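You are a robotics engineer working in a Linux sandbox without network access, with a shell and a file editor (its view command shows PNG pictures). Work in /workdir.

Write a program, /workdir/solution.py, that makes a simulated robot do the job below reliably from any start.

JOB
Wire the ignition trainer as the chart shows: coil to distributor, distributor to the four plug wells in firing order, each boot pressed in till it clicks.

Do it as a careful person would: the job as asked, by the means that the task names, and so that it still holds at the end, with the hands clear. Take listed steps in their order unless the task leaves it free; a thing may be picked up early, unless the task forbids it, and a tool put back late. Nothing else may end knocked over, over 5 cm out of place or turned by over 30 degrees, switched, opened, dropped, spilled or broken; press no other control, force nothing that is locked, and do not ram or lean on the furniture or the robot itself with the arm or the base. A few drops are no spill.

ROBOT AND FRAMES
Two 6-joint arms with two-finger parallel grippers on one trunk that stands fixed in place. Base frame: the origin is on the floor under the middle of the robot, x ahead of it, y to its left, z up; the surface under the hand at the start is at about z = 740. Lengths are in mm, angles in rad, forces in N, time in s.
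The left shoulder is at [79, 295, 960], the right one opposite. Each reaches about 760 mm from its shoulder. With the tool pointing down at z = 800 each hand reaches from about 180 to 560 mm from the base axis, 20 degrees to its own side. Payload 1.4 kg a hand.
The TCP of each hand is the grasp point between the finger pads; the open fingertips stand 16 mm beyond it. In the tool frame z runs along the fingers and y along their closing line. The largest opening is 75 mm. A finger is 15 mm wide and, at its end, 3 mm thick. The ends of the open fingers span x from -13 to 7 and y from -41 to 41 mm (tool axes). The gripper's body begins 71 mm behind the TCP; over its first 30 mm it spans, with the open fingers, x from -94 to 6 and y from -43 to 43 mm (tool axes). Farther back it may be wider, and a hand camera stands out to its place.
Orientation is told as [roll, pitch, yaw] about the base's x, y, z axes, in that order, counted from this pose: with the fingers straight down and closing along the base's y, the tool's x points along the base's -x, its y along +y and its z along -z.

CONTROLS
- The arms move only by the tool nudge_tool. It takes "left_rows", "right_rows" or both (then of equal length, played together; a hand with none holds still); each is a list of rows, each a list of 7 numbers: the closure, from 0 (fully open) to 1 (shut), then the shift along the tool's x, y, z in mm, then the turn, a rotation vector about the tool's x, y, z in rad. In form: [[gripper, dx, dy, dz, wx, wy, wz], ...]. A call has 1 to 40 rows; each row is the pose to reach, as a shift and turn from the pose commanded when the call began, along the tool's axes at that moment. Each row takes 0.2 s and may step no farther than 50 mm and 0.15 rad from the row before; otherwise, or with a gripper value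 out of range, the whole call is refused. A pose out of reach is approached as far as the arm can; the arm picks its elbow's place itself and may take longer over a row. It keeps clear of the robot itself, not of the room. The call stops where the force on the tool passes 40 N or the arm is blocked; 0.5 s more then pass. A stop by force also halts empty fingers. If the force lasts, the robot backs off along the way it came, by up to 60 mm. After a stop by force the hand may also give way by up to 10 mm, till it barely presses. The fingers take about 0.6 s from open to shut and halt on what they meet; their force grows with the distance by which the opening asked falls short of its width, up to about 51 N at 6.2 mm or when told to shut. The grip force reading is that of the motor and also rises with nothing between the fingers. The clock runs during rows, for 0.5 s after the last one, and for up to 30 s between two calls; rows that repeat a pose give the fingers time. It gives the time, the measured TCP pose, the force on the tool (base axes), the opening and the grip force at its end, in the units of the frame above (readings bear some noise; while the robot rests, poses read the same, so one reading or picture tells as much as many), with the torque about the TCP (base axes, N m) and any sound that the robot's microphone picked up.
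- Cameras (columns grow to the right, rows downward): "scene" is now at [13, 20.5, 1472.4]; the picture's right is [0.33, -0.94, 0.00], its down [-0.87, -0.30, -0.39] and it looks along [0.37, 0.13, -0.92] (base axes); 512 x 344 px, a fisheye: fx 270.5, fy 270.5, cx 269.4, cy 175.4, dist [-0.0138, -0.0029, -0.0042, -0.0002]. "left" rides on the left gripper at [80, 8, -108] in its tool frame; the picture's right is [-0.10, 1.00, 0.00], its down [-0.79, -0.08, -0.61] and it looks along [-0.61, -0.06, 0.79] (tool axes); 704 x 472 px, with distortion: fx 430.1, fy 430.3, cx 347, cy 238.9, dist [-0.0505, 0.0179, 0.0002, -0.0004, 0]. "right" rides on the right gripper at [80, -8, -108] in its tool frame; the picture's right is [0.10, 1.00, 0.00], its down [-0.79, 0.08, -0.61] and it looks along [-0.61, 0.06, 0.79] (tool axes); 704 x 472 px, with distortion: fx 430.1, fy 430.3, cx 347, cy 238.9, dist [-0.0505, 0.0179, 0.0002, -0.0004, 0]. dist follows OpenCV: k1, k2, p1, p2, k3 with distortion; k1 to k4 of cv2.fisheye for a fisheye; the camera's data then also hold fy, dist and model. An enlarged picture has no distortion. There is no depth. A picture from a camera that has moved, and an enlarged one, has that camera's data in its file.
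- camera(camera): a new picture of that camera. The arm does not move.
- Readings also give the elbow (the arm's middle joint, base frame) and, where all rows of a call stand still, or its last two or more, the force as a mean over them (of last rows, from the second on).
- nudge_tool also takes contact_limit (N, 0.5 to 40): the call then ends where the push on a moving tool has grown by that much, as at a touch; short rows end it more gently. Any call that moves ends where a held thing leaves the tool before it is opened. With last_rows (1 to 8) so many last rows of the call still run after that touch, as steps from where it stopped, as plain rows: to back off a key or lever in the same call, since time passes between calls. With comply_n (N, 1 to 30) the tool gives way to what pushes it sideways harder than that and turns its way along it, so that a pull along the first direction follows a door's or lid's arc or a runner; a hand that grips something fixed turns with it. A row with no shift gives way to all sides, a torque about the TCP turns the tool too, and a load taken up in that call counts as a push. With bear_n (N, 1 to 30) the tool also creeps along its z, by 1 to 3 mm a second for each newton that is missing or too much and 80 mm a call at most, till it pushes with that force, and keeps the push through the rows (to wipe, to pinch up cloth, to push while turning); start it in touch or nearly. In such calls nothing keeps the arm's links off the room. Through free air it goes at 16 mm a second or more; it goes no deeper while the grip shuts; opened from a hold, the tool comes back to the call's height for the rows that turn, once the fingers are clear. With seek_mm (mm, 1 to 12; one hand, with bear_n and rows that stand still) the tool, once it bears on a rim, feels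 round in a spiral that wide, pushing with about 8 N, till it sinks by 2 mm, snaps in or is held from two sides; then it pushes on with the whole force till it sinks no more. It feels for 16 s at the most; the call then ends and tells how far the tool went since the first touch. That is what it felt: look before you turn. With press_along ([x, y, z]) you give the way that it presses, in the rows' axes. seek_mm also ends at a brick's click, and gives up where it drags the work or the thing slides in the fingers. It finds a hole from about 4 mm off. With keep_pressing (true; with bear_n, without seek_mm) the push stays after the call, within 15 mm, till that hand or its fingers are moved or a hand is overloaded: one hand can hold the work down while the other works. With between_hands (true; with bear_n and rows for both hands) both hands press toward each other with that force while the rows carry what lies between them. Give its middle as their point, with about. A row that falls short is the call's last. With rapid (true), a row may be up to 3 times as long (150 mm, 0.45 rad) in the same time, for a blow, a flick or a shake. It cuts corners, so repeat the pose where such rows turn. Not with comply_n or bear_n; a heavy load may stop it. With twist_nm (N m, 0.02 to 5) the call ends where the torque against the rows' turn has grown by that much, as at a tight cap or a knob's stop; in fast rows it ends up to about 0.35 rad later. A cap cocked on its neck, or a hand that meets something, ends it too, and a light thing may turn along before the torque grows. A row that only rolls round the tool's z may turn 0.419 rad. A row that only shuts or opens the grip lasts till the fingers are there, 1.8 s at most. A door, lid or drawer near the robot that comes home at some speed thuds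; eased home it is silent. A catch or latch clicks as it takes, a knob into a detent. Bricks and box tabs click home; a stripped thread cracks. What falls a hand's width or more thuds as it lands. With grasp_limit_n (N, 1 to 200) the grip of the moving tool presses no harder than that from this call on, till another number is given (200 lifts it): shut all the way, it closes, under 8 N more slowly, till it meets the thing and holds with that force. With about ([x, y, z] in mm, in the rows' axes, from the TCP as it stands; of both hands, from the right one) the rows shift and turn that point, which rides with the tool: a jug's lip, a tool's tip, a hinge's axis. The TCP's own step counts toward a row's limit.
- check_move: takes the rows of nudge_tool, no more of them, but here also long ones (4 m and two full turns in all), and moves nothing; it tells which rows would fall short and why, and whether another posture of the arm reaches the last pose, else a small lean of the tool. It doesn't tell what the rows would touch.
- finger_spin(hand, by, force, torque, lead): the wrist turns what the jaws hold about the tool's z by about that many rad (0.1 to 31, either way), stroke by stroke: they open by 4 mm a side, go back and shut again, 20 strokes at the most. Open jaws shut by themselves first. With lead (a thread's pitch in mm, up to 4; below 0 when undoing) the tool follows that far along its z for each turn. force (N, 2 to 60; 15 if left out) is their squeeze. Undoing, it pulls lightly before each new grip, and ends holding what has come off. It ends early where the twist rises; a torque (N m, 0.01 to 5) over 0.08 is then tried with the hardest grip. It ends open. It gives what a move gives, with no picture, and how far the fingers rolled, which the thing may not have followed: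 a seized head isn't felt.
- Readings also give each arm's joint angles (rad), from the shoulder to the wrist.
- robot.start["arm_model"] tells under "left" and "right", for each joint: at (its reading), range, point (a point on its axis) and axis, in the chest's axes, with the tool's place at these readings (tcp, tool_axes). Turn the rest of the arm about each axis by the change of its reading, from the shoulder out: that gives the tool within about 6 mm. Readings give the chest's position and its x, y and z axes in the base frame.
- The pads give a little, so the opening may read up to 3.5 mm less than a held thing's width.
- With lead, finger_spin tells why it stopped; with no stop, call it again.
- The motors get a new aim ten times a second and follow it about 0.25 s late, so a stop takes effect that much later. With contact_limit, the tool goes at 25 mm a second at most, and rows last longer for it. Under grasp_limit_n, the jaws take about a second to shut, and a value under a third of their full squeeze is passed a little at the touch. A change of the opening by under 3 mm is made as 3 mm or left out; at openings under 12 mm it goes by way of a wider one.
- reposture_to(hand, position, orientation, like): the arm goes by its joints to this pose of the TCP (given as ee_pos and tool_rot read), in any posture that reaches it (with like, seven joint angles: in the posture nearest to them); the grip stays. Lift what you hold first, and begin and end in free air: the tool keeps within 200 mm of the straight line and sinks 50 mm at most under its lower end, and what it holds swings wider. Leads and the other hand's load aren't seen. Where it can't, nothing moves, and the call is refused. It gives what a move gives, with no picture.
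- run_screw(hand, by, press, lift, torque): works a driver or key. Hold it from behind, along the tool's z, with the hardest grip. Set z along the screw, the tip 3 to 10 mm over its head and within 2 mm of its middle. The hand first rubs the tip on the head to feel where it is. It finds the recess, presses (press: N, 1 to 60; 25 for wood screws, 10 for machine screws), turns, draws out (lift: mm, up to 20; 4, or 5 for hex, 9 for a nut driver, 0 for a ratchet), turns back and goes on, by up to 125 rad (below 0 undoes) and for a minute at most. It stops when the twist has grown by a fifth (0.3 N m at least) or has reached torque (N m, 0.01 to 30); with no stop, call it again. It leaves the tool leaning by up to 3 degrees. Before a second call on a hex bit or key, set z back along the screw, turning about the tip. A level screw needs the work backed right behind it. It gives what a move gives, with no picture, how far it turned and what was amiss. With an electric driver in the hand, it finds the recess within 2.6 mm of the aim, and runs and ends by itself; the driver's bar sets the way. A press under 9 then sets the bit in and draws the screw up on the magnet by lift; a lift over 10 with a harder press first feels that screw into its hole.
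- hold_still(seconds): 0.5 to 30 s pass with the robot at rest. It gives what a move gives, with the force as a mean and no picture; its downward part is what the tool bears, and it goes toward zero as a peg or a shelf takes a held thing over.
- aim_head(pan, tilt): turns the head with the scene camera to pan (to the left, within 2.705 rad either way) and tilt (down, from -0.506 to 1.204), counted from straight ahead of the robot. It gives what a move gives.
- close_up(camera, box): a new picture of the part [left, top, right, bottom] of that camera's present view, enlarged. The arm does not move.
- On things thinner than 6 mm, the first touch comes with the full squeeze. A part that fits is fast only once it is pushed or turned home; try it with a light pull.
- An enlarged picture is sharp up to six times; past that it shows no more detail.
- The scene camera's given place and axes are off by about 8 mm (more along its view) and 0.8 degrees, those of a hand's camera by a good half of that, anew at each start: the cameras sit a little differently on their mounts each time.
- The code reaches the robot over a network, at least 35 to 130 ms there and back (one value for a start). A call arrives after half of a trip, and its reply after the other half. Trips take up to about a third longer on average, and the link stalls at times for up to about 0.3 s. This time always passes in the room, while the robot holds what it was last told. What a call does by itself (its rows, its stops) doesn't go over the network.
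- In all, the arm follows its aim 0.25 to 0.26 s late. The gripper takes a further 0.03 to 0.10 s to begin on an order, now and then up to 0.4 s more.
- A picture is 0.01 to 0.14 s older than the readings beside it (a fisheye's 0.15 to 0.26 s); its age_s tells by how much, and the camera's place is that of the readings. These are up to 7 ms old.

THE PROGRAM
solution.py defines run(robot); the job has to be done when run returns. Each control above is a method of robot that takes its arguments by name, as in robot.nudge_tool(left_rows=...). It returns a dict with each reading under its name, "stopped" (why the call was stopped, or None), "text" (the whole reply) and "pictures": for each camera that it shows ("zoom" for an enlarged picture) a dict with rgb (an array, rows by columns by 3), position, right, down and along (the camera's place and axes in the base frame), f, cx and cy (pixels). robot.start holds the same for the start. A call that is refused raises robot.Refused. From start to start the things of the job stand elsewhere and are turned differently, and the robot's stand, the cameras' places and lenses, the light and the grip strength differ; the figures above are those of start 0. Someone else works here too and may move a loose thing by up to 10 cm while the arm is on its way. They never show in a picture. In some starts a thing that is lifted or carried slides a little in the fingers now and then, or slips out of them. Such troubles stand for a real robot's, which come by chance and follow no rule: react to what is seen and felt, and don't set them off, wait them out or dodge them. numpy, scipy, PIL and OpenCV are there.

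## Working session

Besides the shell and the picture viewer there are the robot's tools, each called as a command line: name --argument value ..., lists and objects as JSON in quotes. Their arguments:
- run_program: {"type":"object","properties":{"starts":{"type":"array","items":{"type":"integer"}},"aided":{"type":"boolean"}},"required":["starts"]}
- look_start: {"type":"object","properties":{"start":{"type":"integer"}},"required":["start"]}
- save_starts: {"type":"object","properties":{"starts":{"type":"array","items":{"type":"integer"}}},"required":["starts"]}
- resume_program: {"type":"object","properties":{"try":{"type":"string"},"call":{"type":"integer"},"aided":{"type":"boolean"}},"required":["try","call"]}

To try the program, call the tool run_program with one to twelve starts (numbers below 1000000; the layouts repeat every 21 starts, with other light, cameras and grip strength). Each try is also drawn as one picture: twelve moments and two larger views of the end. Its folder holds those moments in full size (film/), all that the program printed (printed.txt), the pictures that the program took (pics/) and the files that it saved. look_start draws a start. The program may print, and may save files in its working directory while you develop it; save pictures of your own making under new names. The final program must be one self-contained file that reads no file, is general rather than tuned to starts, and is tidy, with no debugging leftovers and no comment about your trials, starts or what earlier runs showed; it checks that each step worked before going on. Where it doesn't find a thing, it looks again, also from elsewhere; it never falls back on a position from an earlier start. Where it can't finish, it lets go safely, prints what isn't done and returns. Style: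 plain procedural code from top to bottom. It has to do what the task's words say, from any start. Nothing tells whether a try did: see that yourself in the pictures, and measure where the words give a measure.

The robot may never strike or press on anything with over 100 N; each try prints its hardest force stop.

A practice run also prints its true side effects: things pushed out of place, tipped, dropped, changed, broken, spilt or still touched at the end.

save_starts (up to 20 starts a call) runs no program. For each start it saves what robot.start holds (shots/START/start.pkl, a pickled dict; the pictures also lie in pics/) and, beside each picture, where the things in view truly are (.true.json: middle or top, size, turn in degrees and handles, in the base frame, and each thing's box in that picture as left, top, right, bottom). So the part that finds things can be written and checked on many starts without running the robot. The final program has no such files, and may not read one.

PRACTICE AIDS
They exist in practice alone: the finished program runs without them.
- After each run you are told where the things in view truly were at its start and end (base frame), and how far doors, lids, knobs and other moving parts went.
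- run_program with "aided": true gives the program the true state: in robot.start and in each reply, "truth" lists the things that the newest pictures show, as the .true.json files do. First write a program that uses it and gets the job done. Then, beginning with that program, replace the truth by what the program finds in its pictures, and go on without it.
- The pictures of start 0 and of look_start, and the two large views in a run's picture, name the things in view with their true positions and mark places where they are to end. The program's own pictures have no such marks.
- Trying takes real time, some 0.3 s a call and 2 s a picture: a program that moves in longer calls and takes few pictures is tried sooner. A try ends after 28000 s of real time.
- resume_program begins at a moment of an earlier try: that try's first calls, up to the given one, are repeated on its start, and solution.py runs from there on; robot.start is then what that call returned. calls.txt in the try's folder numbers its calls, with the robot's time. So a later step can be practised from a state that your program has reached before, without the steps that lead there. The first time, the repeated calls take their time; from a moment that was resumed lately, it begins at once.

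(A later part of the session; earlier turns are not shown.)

run_program --starts '[3012,3013,3014,3015,3016,3017,3018,3019,3020,3021,3022,3023]'

```text
start 3012: the program ran to its end; ended at 890 s after 541 calls; force stops 1, the hardest at 40 N; side effects: none; picture: runs/081_start3012/film.png
truly, at the start (base frame, mm): blue coil lead middle [378.0, 212.0, 745.0]; short boot middle [374.0, 360.0, 749.0], turned 2.0 degrees; short boot middle [381.0, 65.0, 749.0], turned -179.0 degrees; shortest red lead middle [408.0, -257.0, 745.0]; short boot middle [382.0, -92.0, 749.0], turned 10.0 degrees; long boot middle [435.0, -433.0, 749.0], turned -171.0 degrees; short red lead middle [349.0, -87.0, 745.0]; short boot middle [354.0, 125.0, 749.0], turned 6.0 degrees; long boot middle [343.0, -310.0, 749.0], turned 3.0 degrees; long red lead middle [311.0, 53.0, 744.0]; short boot middle [309.0, 326.0, 749.0], turned 2.0 degrees; long boot middle [312.0, -230.0, 749.0], turned -180.0 degrees; longest red lead middle [259.0, 19.0, 744.0]; short boot middle [266.0, 341.0, 749.0], turned 99.0 degrees; long boot middle [251.0, -314.0, 749.0], turned -2.0 degrees
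truly, at the end (base frame, mm): blue coil lead middle [506.0, 175.0, 934.0]; short boot middle [496.0, 123.0, 857.0], turned 18.0 degrees; short boot middle [496.0, 227.0, 851.0], turned 155.0 degrees; shortest red lead middle [498.0, 54.0, 922.0]; short boot middle [470.0, 99.0, 843.0], turned -22.0 degrees; long boot middle [495.0, -3.0, 812.0], turned -113.0 degrees; short red lead middle [498.0, 1.0, 938.0]; short boot middle [520.0, 98.0, 843.0], turned 13.0 degrees; long boot middle [495.0, -91.0, 812.0], turned -145.0 degrees; long red lead middle [489.0, -19.0, 953.0]; short boot middle [470.0, 148.0, 843.0], turned -40.0 degrees; long boot middle [495.0, -179.0, 812.0], turned 141.0 degrees; longest red lead middle [484.0, -54.0, 959.0]; long boot middle [495.0, -267.0, 812.0], turned 74.0 degrees; thermostat carton middle [325.0, 635.0, 754.0], turned -84.0 degrees; oil seal carton middle [425.0, 632.0, 749.0], turned -95.0 degrees
All five leads are plugged in.

start 3013: the program ran to its end; ended at 898 s after 544 calls; force stops 3, the hardest at 40 N; side effects: none; picture: runs/081_start3013/film.png
truly, at the start (base frame, mm): blue coil lead middle [400.0, 235.0, 745.0]; short boot middle [402.0, 382.0, 749.0], turned 0.0 degrees; short boot middle [397.0, 87.0, 749.0], turned 179.0 degrees; shortest red lead middle [390.0, -176.0, 745.0]; short boot middle [384.0, -9.0, 749.0], turned 4.0 degrees; long boot middle [398.0, -354.0, 749.0], turned -178.0 degrees; short red lead middle [354.0, 22.0, 745.0]; short boot middle [350.0, 234.0, 749.0], turned 7.0 degrees; long boot middle [357.0, -201.0, 749.0], turned 154.0 degrees; long red lead middle [304.0, 16.0, 744.0]; short boot middle [296.0, 288.0, 749.0], turned 3.0 degrees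; long boot middle [312.0, -267.0, 749.0], turned -179.0 degrees; longest red lead middle [253.0, 62.0, 744.0]; short boot middle [260.0, 384.0, 749.0], turned 99.0 degrees; long boot middle [246.0, -271.0, 749.0], turned -1.0 degrees; wiring chart middle [721.0, -64.0, 873.0], turned -86.0 degrees
truly, at the end (base frame, mm): blue coil lead middle [505.0, 225.0, 934.0]; short boot middle [495.0, 277.0, 851.0], turned -47.0 degrees; short boot middle [495.0, 173.0, 857.0], turned -149.0 degrees; shortest red lead middle [501.0, 105.0, 921.0]; short boot middle [470.0, 149.0, 843.0], turned -2.0 degrees; long boot middle [496.0, 47.0, 812.0], turned -130.0 degrees; short red lead middle [499.0, 51.0, 939.0]; short boot middle [520.0, 148.0, 843.0], turned 14.0 degrees; long boot middle [495.0, -41.0, 812.0], turned -145.0 degrees; long red lead middle [488.0, 30.0, 953.0]; short boot middle [470.0, 198.0, 843.0], turned -34.0 degrees; long boot middle [495.0, -129.0, 812.0], turned 118.0 degrees; longest red lead middle [483.0, -4.0, 958.0]; long boot middle [495.0, -217.0, 812.0], turned 83.0 degrees; thermostat carton middle [325.0, 685.0, 754.0], turned -84.0 degrees; oil seal carton middle [425.0, 682.0, 749.0], turned -95.0 degrees
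All five leads are plugged in.

start 3014: the program ran to its end; ended at 828 s after 494 calls; force stops 1, the hardest at 40 N; side effects: none; picture: runs/081_start3014/film.png
truly, at the start (base frame, mm): blue coil lead middle [374.0, 151.0, 745.0]; short boot middle [376.0, 299.0, 749.0], turned 0.0 degrees; short boot middle [372.0, 4.0, 749.0], turned 179.0 degrees; shortest red lead middle [362.0, -229.0, 745.0]; short boot middle [369.0, -62.0, 749.0], turned -1.0 degrees; long boot middle [356.0, -407.0, 749.0], turned 178.0 degrees; short red lead middle [340.0, -79.0, 745.0]; short boot middle [334.0, 133.0, 749.0], turned 9.0 degrees; long boot middle [345.0, -302.0, 749.0], turned 7.0 degrees; long red lead middle [311.0, 26.0, 744.0]; short boot middle [323.0, 298.0, 749.0], turned -1.0 degrees; long boot middle [299.0, -257.0, 749.0], turned 177.0 degrees; longest red lead middle [244.0, -29.0, 744.0]; short boot middle [244.0, 293.0, 749.0], turned 100.0 degrees; long boot middle [245.0, -362.0, 749.0], turned 0.0 degrees
truly, at the end (base frame, mm): blue coil lead middle [505.0, 127.0, 934.0]; short boot middle [495.0, 178.0, 851.0], turned -35.0 degrees; short boot middle [496.0, 73.0, 857.0], turned -157.0 degrees; shortest red lead middle [500.0, 4.0, 921.0]; short boot middle [470.0, 49.0, 843.0], turned -7.0 degrees; long boot middle [496.0, -53.0, 812.0], turned -125.0 degrees; short red lead middle [499.0, -50.0, 939.0]; short boot middle [520.0, 48.0, 843.0], turned 2.0 degrees; long boot middle [495.0, -141.0, 812.0], turned -143.0 degrees; long red lead middle [488.0, -70.0, 954.0]; short boot middle [470.0, 98.0, 843.0], turned -37.0 degrees; long boot middle [495.0, -229.0, 812.0], turned 126.0 degrees; longest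 red lead middle [482.0, -104.0, 958.0]; long boot middle [495.0, -317.0, 812.0], turned 96.0 degrees; thermostat carton middle [325.0, 585.0, 754.0], turned -84.0 degrees; brown kit box left front ear middle [295.0, 749.0, 741.0], turned to -0.0 degrees (shut 90.0, open 0.0)
truly, parts that move: brown kit box left front ear turns from 90 (shut) to 0 (open) degrees: -0 at the start, -0 to -0 on the way, -0 at the end
All five leads are plugged in.

start 3015: the program ran to its end; ended at 1004 s after 568 calls; force stops 0; side effects: none; picture: runs/081_start3015/film.png
truly, at the start (base frame, mm): blue coil lead middle [437.0, 251.0, 745.0]; short boot middle [439.0, 399.0, 749.0], turned 0.0 degrees; short boot middle [435.0, 104.0, 749.0], turned 179.0 degrees; shortest red lead middle [416.0, -133.0, 745.0]; short boot middle [458.0, 29.0, 749.0], turned -15.0 degrees; long boot middle [389.0, -309.0, 749.0], turned 174.0 degrees; short red lead middle [413.0, 29.0, 748.0]; short boot middle [376.0, 239.0, 749.0], turned 6.0 degrees; long boot middle [452.0, -191.0, 749.0], turned -170.0 degrees; long red lead middle [362.0, 36.0, 744.0]; short boot middle [365.0, 308.0, 749.0], turned 1.0 degrees; long boot middle [358.0, -247.0, 749.0], turned 179.0 degrees; longest red lead middle [312.0, 59.0, 744.0]; short boot middle [319.0, 381.0, 749.0], turned 99.0 degrees; long boot middle [305.0, -274.0, 749.0], turned -1.0 degrees
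truly, at the end (base frame, mm): blue coil lead middle [556.0, 226.0, 934.0]; short boot middle [546.0, 277.0, 851.0], turned -34.0 degrees; short boot middle [546.0, 173.0, 857.0], turned -152.0 degrees; shortest red lead middle [548.0, 104.0, 921.0]; short boot middle [520.0, 149.0, 843.0], turned 4.0 degrees; long boot middle [545.0, 47.0, 812.0], turned -134.0 degrees; short red lead middle [550.0, 50.0, 939.0]; short boot middle [570.0, 148.0, 843.0], turned 16.0 degrees; long boot middle [545.0, -41.0, 812.0], turned -146.0 degrees; long red lead middle [529.0, 31.0, 953.0]; short boot middle [520.0, 198.0, 843.0], turned -32.0 degrees; long boot middle [545.0, -129.0, 812.0], turned 126.0 degrees; longest red lead middle [541.0, -8.0, 961.0]; short boot middle [569.0, 198.0, 843.0], turned -40.0 degrees; long boot middle [545.0, -217.0, 812.0], turned 91.0 degrees; thermostat carton middle [375.0, 685.0, 754.0], turned -84.0 degrees
Setback: the right hand has missed a boot.
All five leads are plugged in.

start 3016: the program ran to its end; ended at 956 s after 566 calls; force stops 0; side effects: none; picture: runs/081_start3016/film.png
truly, at the start (base frame, mm): blue coil lead middle [401.0, 202.0, 745.0]; short boot middle [412.0, 350.0, 749.0], turned -4.0 degrees; short boot middle [389.0, 55.0, 749.0], turned 175.0 degrees; shortest red lead middle [368.0, -246.0, 745.0]; short boot middle [380.0, -79.0, 749.0], turned -2.0 degrees; long boot middle [355.0, -423.0, 749.0], turned -5.0 degrees; short red lead middle [348.0, -79.0, 745.0]; short boot middle [353.0, 133.0, 749.0], turned 171.0 degrees; long boot middle [324.0, -301.0, 749.0], turned -8.0 degrees; long red lead middle [316.0, -10.0, 744.0]; short boot middle [336.0, 261.0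, 749.0], turned -2.0 degrees; long boot middle [295.0, -293.0, 749.0], turned 176.0 degrees; longest red lead middle [266.0, -46.0, 744.0]; short boot middle [250.0, 276.0, 749.0], turned 83.0 degrees; long boot middle [283.0, -379.0, 749.0], turned 3.0 degrees; wiring chart middle [701.0, -130.0, 873.0], turned -94.0 degrees
truly, at the end (base frame, mm): blue coil lead middle [506.0, 126.0, 934.0]; short boot middle [495.0, 177.0, 851.0], turned -38.0 degrees; short boot middle [496.0, 73.0, 857.0], turned -160.0 degrees; shortest red lead middle [491.0, 3.0, 923.0]; short boot middle [470.0, 49.0, 843.0], turned -9.0 degrees; long boot middle [495.0, -53.0, 812.0], turned -125.0 degrees; short red lead middle [495.0, -54.0, 937.0]; short boot middle [520.0, 48.0, 843.0], turned 3.0 degrees; long boot middle [495.0, -141.0, 812.0], turned -145.0 degrees; long red lead middle [488.0, -70.0, 954.0]; short boot middle [470.0, 98.0, 843.0], turned -40.0 degrees; long boot middle [495.0, -228.0, 812.0], turned 127.0 degrees; longest red lead middle [484.0, -105.0, 959.0]; long boot middle [495.0, -317.0, 812.0], turned 92.0 degrees; thermostat carton middle [325.0, 585.0, 754.0], turned -84.0 degrees; brown kit box left front ear middle [295.0, 749.0, 741.0], turned to -0.0 degrees (shut 90.0, open 0.0)
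truly, parts that move: brown kit box left front ear turns from 90 (shut) to 0 (open) degrees: -0 at the start, -0 to -0 on the way, -0 at the end
All five leads are plugged in.

start 3017: the program ran to its end; ended at 923 s after 543 calls; force stops 0; side effects: none; picture: runs/081_start3017/film.png
truly, at the start (base frame, mm): blue coil lead middle [442.0, 176.0, 745.0]; short boot middle [462.0, 322.0, 749.0], turned -7.0 degrees; short boot middle [422.0, 29.0, 749.0], turned 172.0 degrees; shortest red lead middle [405.0, -303.0, 747.0]; short boot middle [416.0, -135.0, 749.0], turned -5.0 degrees; long boot middle [385.0, -480.0, 749.0], turned 176.0 degrees; short red lead middle [360.0, -109.0, 750.0]; short boot middle [388.0, 99.0, 749.0], turned -2.0 degrees; long boot middle [274.0, -311.0, 749.0], turned 152.0 degrees; long red lead middle [365.0, 35.0, 744.0]; short boot middle [372.0, 308.0, 749.0], turned 0.0 degrees; long boot middle [358.0, -248.0, 749.0], turned 178.0 degrees; longest red lead middle [321.0, -119.0, 744.0]; short boot middle [300.0, 203.0, 749.0], turned 172.0 degrees; long boot middle [342.0, -451.0, 749.0], turned 4.0 degrees
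truly, at the end (base frame, mm): blue coil lead middle [557.0, 127.0, 934.0]; short boot middle [545.0, 73.0, 857.0], turned 31.0 degrees; short boot middle [545.0, 177.0, 851.0], turned 140.0 degrees; shortest red lead middle [550.0, 3.0, 920.0]; short boot middle [520.0, 49.0, 843.0], turned 67.0 degrees; long boot middle [545.0, -53.0, 812.0], turned 156.0 degrees; short red lead middle [550.0, -50.0, 939.0]; short boot middle [570.0, 48.0, 843.0], turned 16.0 degrees; long boot middle [545.0, -141.0, 812.0], turned -144.0 degrees; long red lead middle [538.0, -70.0, 953.0]; short boot middle [520.0, 98.0, 843.0], turned -32.0 degrees; long boot middle [545.0, -229.0, 812.0], turned 121.0 degrees; longest red lead middle [535.0, -102.0, 962.0]; long boot middle [545.0, -317.0, 812.0], turned -152.0 degrees; thermostat carton middle [375.0, 585.0, 754.0], turned -84.0 degrees; brown kit box left front ear middle [345.0, 749.0, 741.0], turned to -0.0 degrees (shut 90.0, open 0.0)
truly, parts that move: brown kit box left front ear turns from 90 (shut) to 0 (open) degrees: -0 at the start, -0 to -0 on the way, -0 at the end
All five leads are plugged in.

start 3018: the program ran to its end; ended at 1032 s after 681 calls; force stops 0; side effects: none; picture: runs/081_start3018/film.png
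truly, at the start (base frame, mm): blue coil lead middle [382.0, 250.0, 745.0]; short boot middle [370.0, 397.0, 749.0], turned 6.0 degrees; short boot middle [394.0, 103.0, 749.0], turned -176.0 degrees; shortest red lead middle [373.0, -185.0, 745.0]; short boot middle [385.0, -18.0, 749.0], turned -1.0 degrees; long boot middle [362.0, -363.0, 749.0], turned 176.0 degrees; short red lead middle [352.0, 106.0, 745.0]; short boot middle [354.0, 319.0, 749.0], turned -3.0 degrees; long boot middle [364.0, -116.0, 749.0], turned -175.0 degrees; long red lead middle [329.0, 1.0, 744.0]; short boot middle [321.0, 274.0, 749.0], turned 2.0 degrees; long boot middle [340.0, -281.0, 749.0], turned -179.0 degrees; longest red lead middle [276.0, -29.0, 744.0]; short boot middle [268.0, 293.0, 749.0], turned 102.0 degrees; long boot middle [285.0, -362.0, 749.0], turned 1.0 degrees
truly, at the end (base frame, mm): blue coil lead middle [505.0, 226.0, 934.0]; short boot middle [495.0, 173.0, 857.0], turned 32.0 degrees; short boot middle [495.0, 277.0, 851.0], turned 128.0 degrees; shortest red lead middle [498.0, 104.0, 922.0]; short boot middle [470.0, 149.0, 843.0], turned -13.0 degrees; long boot middle [495.0, 47.0, 812.0], turned -127.0 degrees; short red lead middle [498.0, 50.0, 938.0]; short boot middle [520.0, 148.0, 843.0], turned 4.0 degrees; long boot middle [495.0, -41.0, 812.0], turned -142.0 degrees; long red lead middle [493.0, 29.0, 953.0]; short boot middle [470.0, 198.0, 843.0], turned -28.0 degrees; long boot middle [495.0, -129.0, 812.0], turned 120.0 degrees; longest red lead middle [481.0, -4.0, 957.0]; long boot middle [495.0, -217.0, 812.0], turned 100.0 degrees; thermostat carton middle [325.0, 685.0, 754.0], turned -84.0 degrees; oil seal carton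 middle [425.0, 682.0, 749.0], turned -95.0 degrees
All five leads are plugged in.

start 3019: the program ran to its end; ended at 882 s after 526 calls; force stops 0; side effects: none; picture: runs/081_start3019/film.png
truly, at the start (base frame, mm): blue coil lead middle [322.0, 243.0, 745.0]; short boot middle [312.0, 391.0, 749.0], turned 4.0 degrees; short boot middle [332.0, 96.0, 749.0], turned -176.0 degrees; shortest red lead middle [323.0, -194.0, 745.0]; short boot middle [330.0, -27.0, 749.0], turned -1.0 degrees; long boot middle [318.0, -372.0, 749.0], turned 178.0 degrees; short red lead middle [306.0, -2.0, 745.0]; short boot middle [308.0, 210.0, 749.0], turned 7.0 degrees; long boot middle [304.0, -226.0, 749.0], turned 4.0 degrees; long red lead middle [250.0, -95.0, 744.0]; short boot middle [246.0, 177.0, 749.0], turned 3.0 degrees; long boot middle [254.0, -378.0, 749.0], turned -179.0 degrees; longest red lead middle [204.0, -35.0, 744.0]; short boot middle [199.0, 288.0, 749.0], turned 101.0 degrees; long boot middle [208.0, -368.0, 749.0], turned 1.0 degrees
truly, at the end (base frame, mm): blue coil lead middle [455.0, 182.0, 935.0]; short boot middle [445.0, 227.0, 851.0], turned -37.0 degrees; short boot middle [446.0, 123.0, 858.0], turned -150.0 degrees; shortest red lead middle [449.0, 55.0, 921.0]; short boot middle [420.0, 99.0, 843.0], turned 7.0 degrees; long boot middle [445.0, -3.0, 812.0], turned -138.0 degrees; short red lead middle [448.0, 1.0, 938.0]; short boot middle [470.0, 98.0, 843.0], turned 19.0 degrees; long boot middle [445.0, -91.0, 812.0], turned -151.0 degrees; long red lead middle [437.0, -19.0, 953.0]; short boot middle [420.0, 148.0, 843.0], turned -41.0 degrees; long boot middle [445.0, -179.0, 812.0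], turned 133.0 degrees; longest red lead middle [436.0, -52.0, 961.0]; long boot middle [445.0, -267.0, 812.0], turned -168.0 degrees; thermostat carton middle [275.0, 635.0, 754.0], turned -84.0 degrees; oil seal carton middle [375.0, 632.0, 749.0], turned -95.0 degrees
All five leads are plugged in.

start 3020: the program ran to its end; ended at 922 s after 549 calls; force stops 0; side effects: none; picture: runs/081_start3020/film.png
truly, at the start (base frame, mm): blue coil lead middle [322.0, 277.0, 745.0]; short boot middle [308.0, 424.0, 749.0], turned 3.0 degrees; short boot middle [343.0, 132.0, 749.0], turned -169.0 degrees; shortest red lead middle [338.0, -180.0, 745.0]; short boot middle [323.0, -13.0, 749.0], turned 7.0 degrees; long boot middle [356.0, -357.0, 749.0], turned -174.0 degrees; short red lead middle [301.0, 6.0, 746.0]; short boot middle [284.0, 217.0, 753.0], turned -180.0 degrees; long boot middle [308.0, -217.0, 749.0], turned 0.0 degrees; long red lead middle [265.0, 94.0, 746.0]; short boot middle [268.0, 366.0, 749.0], turned 2.0 degrees; long boot middle [246.0, -188.0, 750.0], turned -142.0 degrees; longest red lead middle [244.0, -6.0, 744.0]; short boot middle [207.0, 315.0, 749.0], turned 6.0 degrees; long boot middle [288.0, -336.0, 749.0], turned 8.0 degrees; wiring chart middle [703.0, 50.0, 873.0], turned -96.0 degrees
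truly, at the end (base frame, mm): blue coil lead middle [455.0, 231.0, 934.0]; short boot middle [445.0, 277.0, 851.0], turned -26.0 degrees; short boot middle [446.0, 173.0, 858.0], turned -166.0 degrees; shortest red lead middle [450.0, 104.0, 921.0]; short boot middle [420.0, 149.0, 843.0], turned -2.0 degrees; long boot middle [445.0, 47.0, 812.0], turned -130.0 degrees; short red lead middle [450.0, 51.0, 939.0]; short boot middle [470.0, 148.0, 843.0], turned 9.0 degrees; long boot middle [445.0, -41.0, 812.0], turned -141.0 degrees; long red lead middle [439.0, 31.0, 953.0]; short boot middle [420.0, 198.0, 843.0], turned -14.0 degrees; long boot middle [445.0, -129.0, 812.0], turned 114.0 degrees; longest red lead middle [436.0, -1.0, 962.0]; short boot middle [469.0, 198.0, 843.0], turned 66.0 degrees; long boot middle [445.0, -217.0, 812.0], turned -148.0 degrees; thermostat carton middle [275.0, 685.0, 754.0], turned -84.0 degrees
All five leads are plugged in.

start 3021: the program ran to its end; ended at 891 s after 531 calls; force stops 0; side effects: none; picture: runs/081_start3021/film.png
truly, at the start (base frame, mm): blue coil lead middle [447.0, 284.0, 745.0]; short boot middle [454.0, 432.0, 749.0], turned -2.0 degrees; short boot middle [440.0, 137.0, 749.0], turned 177.0 degrees; shortest red lead middle [408.0, -165.0, 745.0]; short boot middle [418.0, 2.0, 749.0], turned -1.0 degrees; long boot middle [395.0, -343.0, 749.0], turned 174.0 degrees; short red lead middle [387.0, -7.0, 745.0]; short boot middle [388.0, 206.0, 749.0], turned 172.0 degrees; long boot middle [377.0, -230.0, 749.0], turned -3.0 degrees; long red lead middle [351.0, 26.0, 744.0]; short boot middle [345.0, 299.0, 749.0], turned 4.0 degrees; long boot middle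 [357.0, -257.0, 749.0], turned -179.0 degrees; longest red lead middle [309.0, 58.0, 744.0]; short boot middle [314.0, 380.0, 749.0], turned 139.0 degrees; long boot middle [303.0, -275.0, 749.0], turned -1.0 degrees
truly, at the end (base frame, mm): blue coil lead middle [556.0, 226.0, 934.0]; short boot middle [545.0, 277.0, 851.0], turned -22.0 degrees; short boot middle [546.0, 173.0, 857.0], turned -170.0 degrees; shortest red lead middle [550.0, 104.0, 920.0]; short boot middle [520.0, 149.0, 843.0], turned -3.0 degrees; long boot middle [545.0, 47.0, 812.0], turned -130.0 degrees; short red lead middle [549.0, 51.0, 938.0]; short boot middle [570.0, 148.0, 842.0], turned 10.0 degrees; long boot middle [545.0, -41.0, 812.0], turned -141.0 degrees; long red lead middle [536.0, 31.0, 953.0]; short boot middle [520.0, 198.0, 843.0], turned -29.0 degrees; long boot middle [545.0, -129.0, 812.0], turned 124.0 degrees; longest red lead middle [534.0, -6.0, 959.0]; long boot middle [545.0, -217.0, 812.0], turned 91.0 degrees; thermostat carton middle [375.0, 685.0, 754.0], turned -84.0 degrees; oil seal carton middle [475.0, 682.0, 749.0], turned -95.0 degrees
Setback: the right hand has missed a boot.
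All five leads are plugged in.

start 3022: the program ran to its end; ended at 970 s after 561 calls; force stops 0; side effects: none; picture: runs/081_start3022/film.png
truly, at the start (base frame, mm): blue coil lead middle [406.0, 299.0, 745.0]; short boot middle [435.0, 444.0, 749.0], turned -11.0 degrees; short boot middle [376.0, 155.0, 749.0], turned 168.0 degrees; shortest red lead middle [369.0, -198.0, 746.0]; short boot middle [383.0, -31.0, 749.0], turned 174.0 degrees; long boot middle [366.0, -376.0, 749.0], turned -2.0 degrees; short red lead middle [363.0, 29.0, 751.0]; short boot middle [349.0, 239.0, 749.0], turned 179.0 degrees; long boot middle [423.0, -184.0, 755.0], turned 13.0 degrees; long red lead middle [306.0, 2.0, 744.0]; short boot middle [290.0, 273.0, 749.0], turned 13.0 degrees; long boot middle [263.0, -274.0, 749.0], turned -19.0 degrees; longest red lead middle [262.0, 88.0, 744.0]; short boot middle [274.0, 410.0, 749.0], turned 60.0 degrees; long boot middle [249.0, -245.0, 749.0], turned 177.0 degrees
truly, at the end (base frame, mm): blue coil lead middle [506.0, 226.0, 934.0]; short boot middle [496.0, 173.0, 857.0], turned 15.0 degrees; short boot middle [495.0, 277.0, 851.0], turned 155.0 degrees; shortest red lead middle [491.0, 98.0, 924.0]; short boot middle [470.0, 149.0, 843.0], turned -10.0 degrees; long boot middle [495.0, 47.0, 812.0], turned -124.0 degrees; short red lead middle [492.0, 49.0, 938.0]; short boot middle [520.0, 148.0, 843.0], turned -153.0 degrees; long boot middle [495.0, -41.0, 812.0], turned 20.0 degrees; long red lead middle [508.0, 31.0, 950.0]; short boot middle [470.0, 198.0, 843.0], turned -29.0 degrees; long boot middle [495.0, -128.0, 812.0], turned 117.0 degrees; longest red lead middle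 [482.0, -5.0, 958.0]; long boot middle [495.0, -217.0, 812.0], turned 91.0 degrees; thermostat carton middle [325.0, 685.0, 754.0], turned -84.0 degrees; oil seal carton middle [425.0, 682.0, 749.0], turned -95.0 degrees
Setback: the right hand has taken its boot badly.
All five leads are plugged in.

start 3023: the program ran to its end; ended at 926 s after 546 calls; force stops 1, the hardest at 40 N; side effects: none; picture: runs/081_start3023/film.png
truly, at the start (base frame, mm): blue coil lead middle [363.0, 262.0, 745.0]; short boot middle [383.0, 408.0, 749.0], turned -7.0 degrees; short boot middle [343.0, 116.0, 749.0], turned 172.0 degrees; shortest red lead middle [338.0, -262.0, 745.0]; short boot middle [327.0, -95.0, 749.0], turned -3.0 degrees; long boot middle [386.0, -431.0, 749.0], turned -157.0 degrees; short red lead middle [297.0, -25.0, 745.0]; short boot middle [297.0, 188.0, 749.0], turned 179.0 degrees; long boot middle [298.0, -248.0, 749.0], turned -1.0 degrees; long red lead middle [272.0, -44.0, 746.0]; short boot middle [221.0, 222.0, 750.0], turned -54.0 degrees; long boot middle [286.0, -326.0, 749.0], turned -180.0 degrees; longest red lead middle [245.0, 34.0, 744.0]; short boot middle [301.0, 351.0, 749.0], turned 168.0 degrees; long boot middle [227.0, -296.0, 749.0], turned -177.0 degrees; wiring chart middle [682.0, -144.0, 873.0], turned -102.0 degrees
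truly, at the end (base frame, mm): blue coil lead middle [455.0, 177.0, 934.0]; short boot middle [445.0, 228.0, 851.0], turned -47.0 degrees; short boot middle [446.0, 123.0, 857.0], turned -153.0 degrees; shortest red lead middle [450.0, 54.0, 921.0]; short boot middle [420.0, 99.0, 843.0], turned 16.0 degrees; long boot middle [445.0, -3.0, 812.0], turned -144.0 degrees; short red lead middle [447.0, 1.0, 939.0]; short boot middle [470.0, 98.0, 843.0], turned 1.0 degrees; long boot middle [445.0, -91.0, 812.0], turned -143.0 degrees; long red lead middle [436.0, -20.0, 953.0]; short boot middle [420.0, 148.0, 843.0], turned -38.0 degrees; long boot middle [445.0, -179.0, 812.0], turned 128.0 degrees; longest red lead middle [433.0, -54.0, 958.0]; long boot middle [445.0, -267.0, 812.0], turned 96.0 degrees; thermostat carton middle [275.0, 635.0, 754.0], turned -84.0 degrees; oil seal carton middle [375.0, 632.0, 749.0], turned -95.0 degrees
truly, parts that move: brown kit box left front ear turns from 90 (shut) to 0 (open) degrees: -0 at the start, -0 to -0 on the way, -0 at the end
All five leads are plugged in.
```

```bash
cd /workdir; head -5 runs/081_start3018/calls.txt | cut -c1-300; for d in runs/080_* runs/081_*; do echo -n "$d snaps=$(grep -ci 'snap\|click' $d/calls.txt) thud=$(grep -ci thud $d/calls.txt) left=$(grep -ci 'left the\|slip' $d/calls.txt) stops: "; grep -i 'stopp\|force' $d/calls.txt | cut -c1-110 | head -3 | tr '\n' '|'; echo; done; ls runs/081_start3018/pics | tail -8; cmp solution.py runs/081_start3018/solution.py && echo same
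```

```text
1 4.3 s nudge_tool
2 9.0 s nudge_tool
3 10.3 s aim_head
4 11.1 s nudge_tool
5 11.1 s camera
runs/080_start3000 snaps=0 thud=0 left=0 stops: 
runs/080_start3001 snaps=0 thud=0 left=0 stops: 
runs/080_start3002 snaps=0 thud=0 left=0 stops: 
runs/080_start3003 snaps=0 thud=0 left=0 stops: 
runs/080_start3004 snaps=0 thud=0 left=0 stops: 
runs/080_start3005 snaps=0 thud=0 left=0 stops: 
runs/080_start3006 snaps=0 thud=0 left=0 stops: 
runs/080_start3007 snaps=0 thud=0 left=0 stops: 
runs/080_start3008 snaps=0 thud=0 left=0 stops: 
runs/080_start3009 snaps=0 thud=0 left=0 stops: 
runs/080_start3010 snaps=0 thud=0 left=0 stops: 
runs/080_start3011 snaps=0 thud=0 left=0 stops: 
runs/081_start3012 snaps=0 thud=0 left=0 stops: 
runs/081_start3013 snaps=0 thud=0 left=0 stops: 
runs/081_start3014 snaps=0 thud=0 left=0 stops: 
runs/081_start3015 snaps=0 thud=0 left=0 stops: 
runs/081_start3016 snaps=0 thud=0 left=0 stops: 
runs/081_start3017 snaps=0 thud=0 left=0 stops: 
runs/081_start3018 snaps=0 thud=0 left=0 stops: 
runs/081_start3019 snaps=0 thud=0 left=0 stops: 
runs/081_start3020 snaps=0 thud=0 left=0 stops: 
runs/081_start3021 snaps=0 thud=0 left=0 stops: 
runs/081_start3022 snaps=0 thud=0 left=0 stops: 
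runs/081_start3023 snaps=0 thud=0 left=0 stops: 
727_zoom.json
727_zoom.png
728_zoom.json
728_zoom.png
729_zoom.json
729_zoom.png
730_zoom.json
730_zoom.png
same
```

```bash
cd /workdir && grep -n "def check_sockets" -A32 solution.py; sed -n '/^def run/,$p' solution.py; python - <<'E'
import glob,cv2,numpy as np
ims=[]
for s in range(3014,3024):
    fs=sorted(glob.glob(f'runs/081_start{s}/film/11_*.png'))
    im=cv2.imread(fs[0]); ims.append((s,im))
print(ims[0][1].shape)
E
tail -14 runs/081_start3018/calls.txt
```

```text
1787:def check_sockets(job):
1788-    """Look whether the boots still stand in their sockets. A pop that was heard counts till all were seen."""
1789-    for hand in SIDE:
1790-        if not job.arms[hand].held:
1791-            park(job, hand)
1792-    eye = scene_picture(job)["position"]
1793-    balls = np.vstack([arm_balls(job, hand, posture(job, hand))[0] for hand in SIDE])
1794-    mouths = {socket: mouth_of(job, socket) for socket in sorted(job.seated)}
1795-    in_view = {socket: mouth for socket, mouth in mouths.items()
1796-               if size(np.cross(balls - mouth, unit(eye - mouth))).min() > 60}
1797-    if len(in_view) == len(mouths):
1798-        job.heard.discard("pop")
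1799-    for socket, mouth in in_view.items():
1800-        cam, side = scene_picture(job, mouth), unit(np.cross(UP, mouth - eye))
1801-        body = np.array([[mouth + up * UP + aside * side for up in range(2, 23, 4)] for aside in range(-6, 7, 3)])
1802-        r, g, b = np.moveaxis(sample(cam["tones"], project(cam, body)), -1, 0)
1803-        rubber = (np.abs(r - g) < 0.3) & (np.max([r, g, b], 0) < np.percentile(cam["tones"].max(2), 65) - 0.35)
1804-        if np.mean(rubber | (r - g > 1) | (b - r > 0.5)) < 0.45:
1805-            print(f"The boot has come out of {socket}.")
1806-            job.seated.discard(socket)
1807-
1808-
1809-def withdraw(job, hand):
1810-    """Take the hand back from the socket at which it is, the way that it came."""
1811-    arm = job.arms[hand]
1812-    socket, arm.socket = arm.socket, None
1813-    if socket and arm.held:
1814-        glide(job, hand, *plug_pose(job, hand, socket, 28))
1815-        glide(job, hand, *plug_pose(job, hand, socket, 28, entry_of(job, socket)))
1816-    elif socket:
1817-        (p, R), entry = tool_pose(job, hand), entry_of(job, socket, 30)
1818-        for share in (0.33, 0.66, 1):
1819-            glide(job, hand, p + share * entry, R, free=False)
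def run(robot):
    job, effort = new_job(robot), dict.fromkeys(LEADS, 0)
    while leads_left(job) and max(effort.values()) < PATIENCE:
        lead = leads_left(job)[0]
        effort[lead] += 1 if attempt(job, next_step) else 5
    clear_hands(job)
    print(f"Not done: {', '.join(leads_left(job))}." if leads_left(job) else "All five leads are plugged in.")
(400, 640, 3)
668 1021.9 s nudge_tool
669 1023.7 s nudge_tool
670 1031.0 s nudge_tool
671 1031.1 s camera
672 1031.2 s close_up
673 1031.3 s close_up
674 1031.4 s close_up
675 1031.5 s close_up
676 1031.6 s close_up
677 1031.8 s close_up
678 1031.8 s close_up
679 1032.0 s close_up
680 1032.1 s close_up
681 1032.2 s close_up
```

```bash
cd /workdir && python - <<'E'
import glob,cv2,numpy as np
tiles=[]
for s in range(3012,3024):
    fs=sorted(glob.glob(f'runs/081_start{s}/pics/*_zoom.png'),key=lambda f:int(f.split('/')[-1].split('_')[0]))[-10:]
    im=cv2.imread(fs[5])   # sorted sockets: centre, coil, tower 1..4
    h,w=im.shape[:2]
    im=cv2.resize(im,(380,int(380*h/w)))
    cv2.putText(im,str(s),(5,20),0,0.7,(0,255,255),2)
    tiles.append(im)
H=min(t.shape[0] for t in tiles)
rows=[np.hstack([t[:H] for t in tiles[i:i+4]]) for i in range(0,12,4)]
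cv2.imwrite('v/tower4_end.png',np.vstack(rows))
E
```

```text
(no output)
```

View /workdir/v/tower4_end.png

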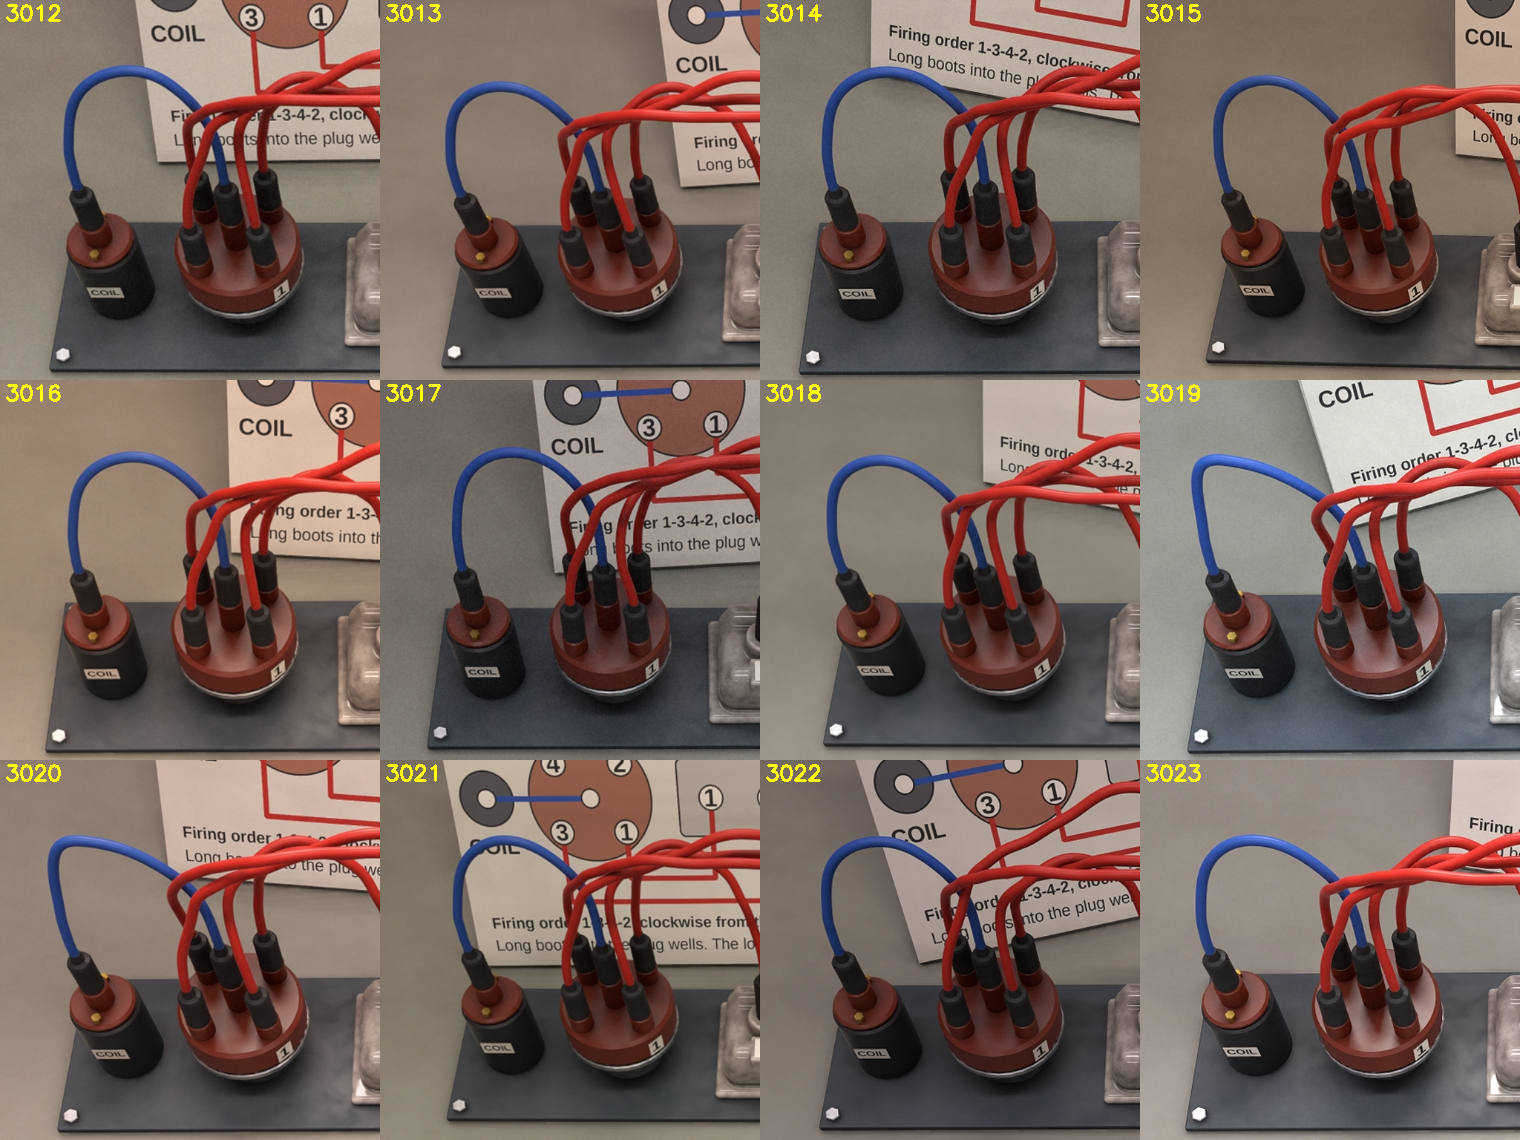

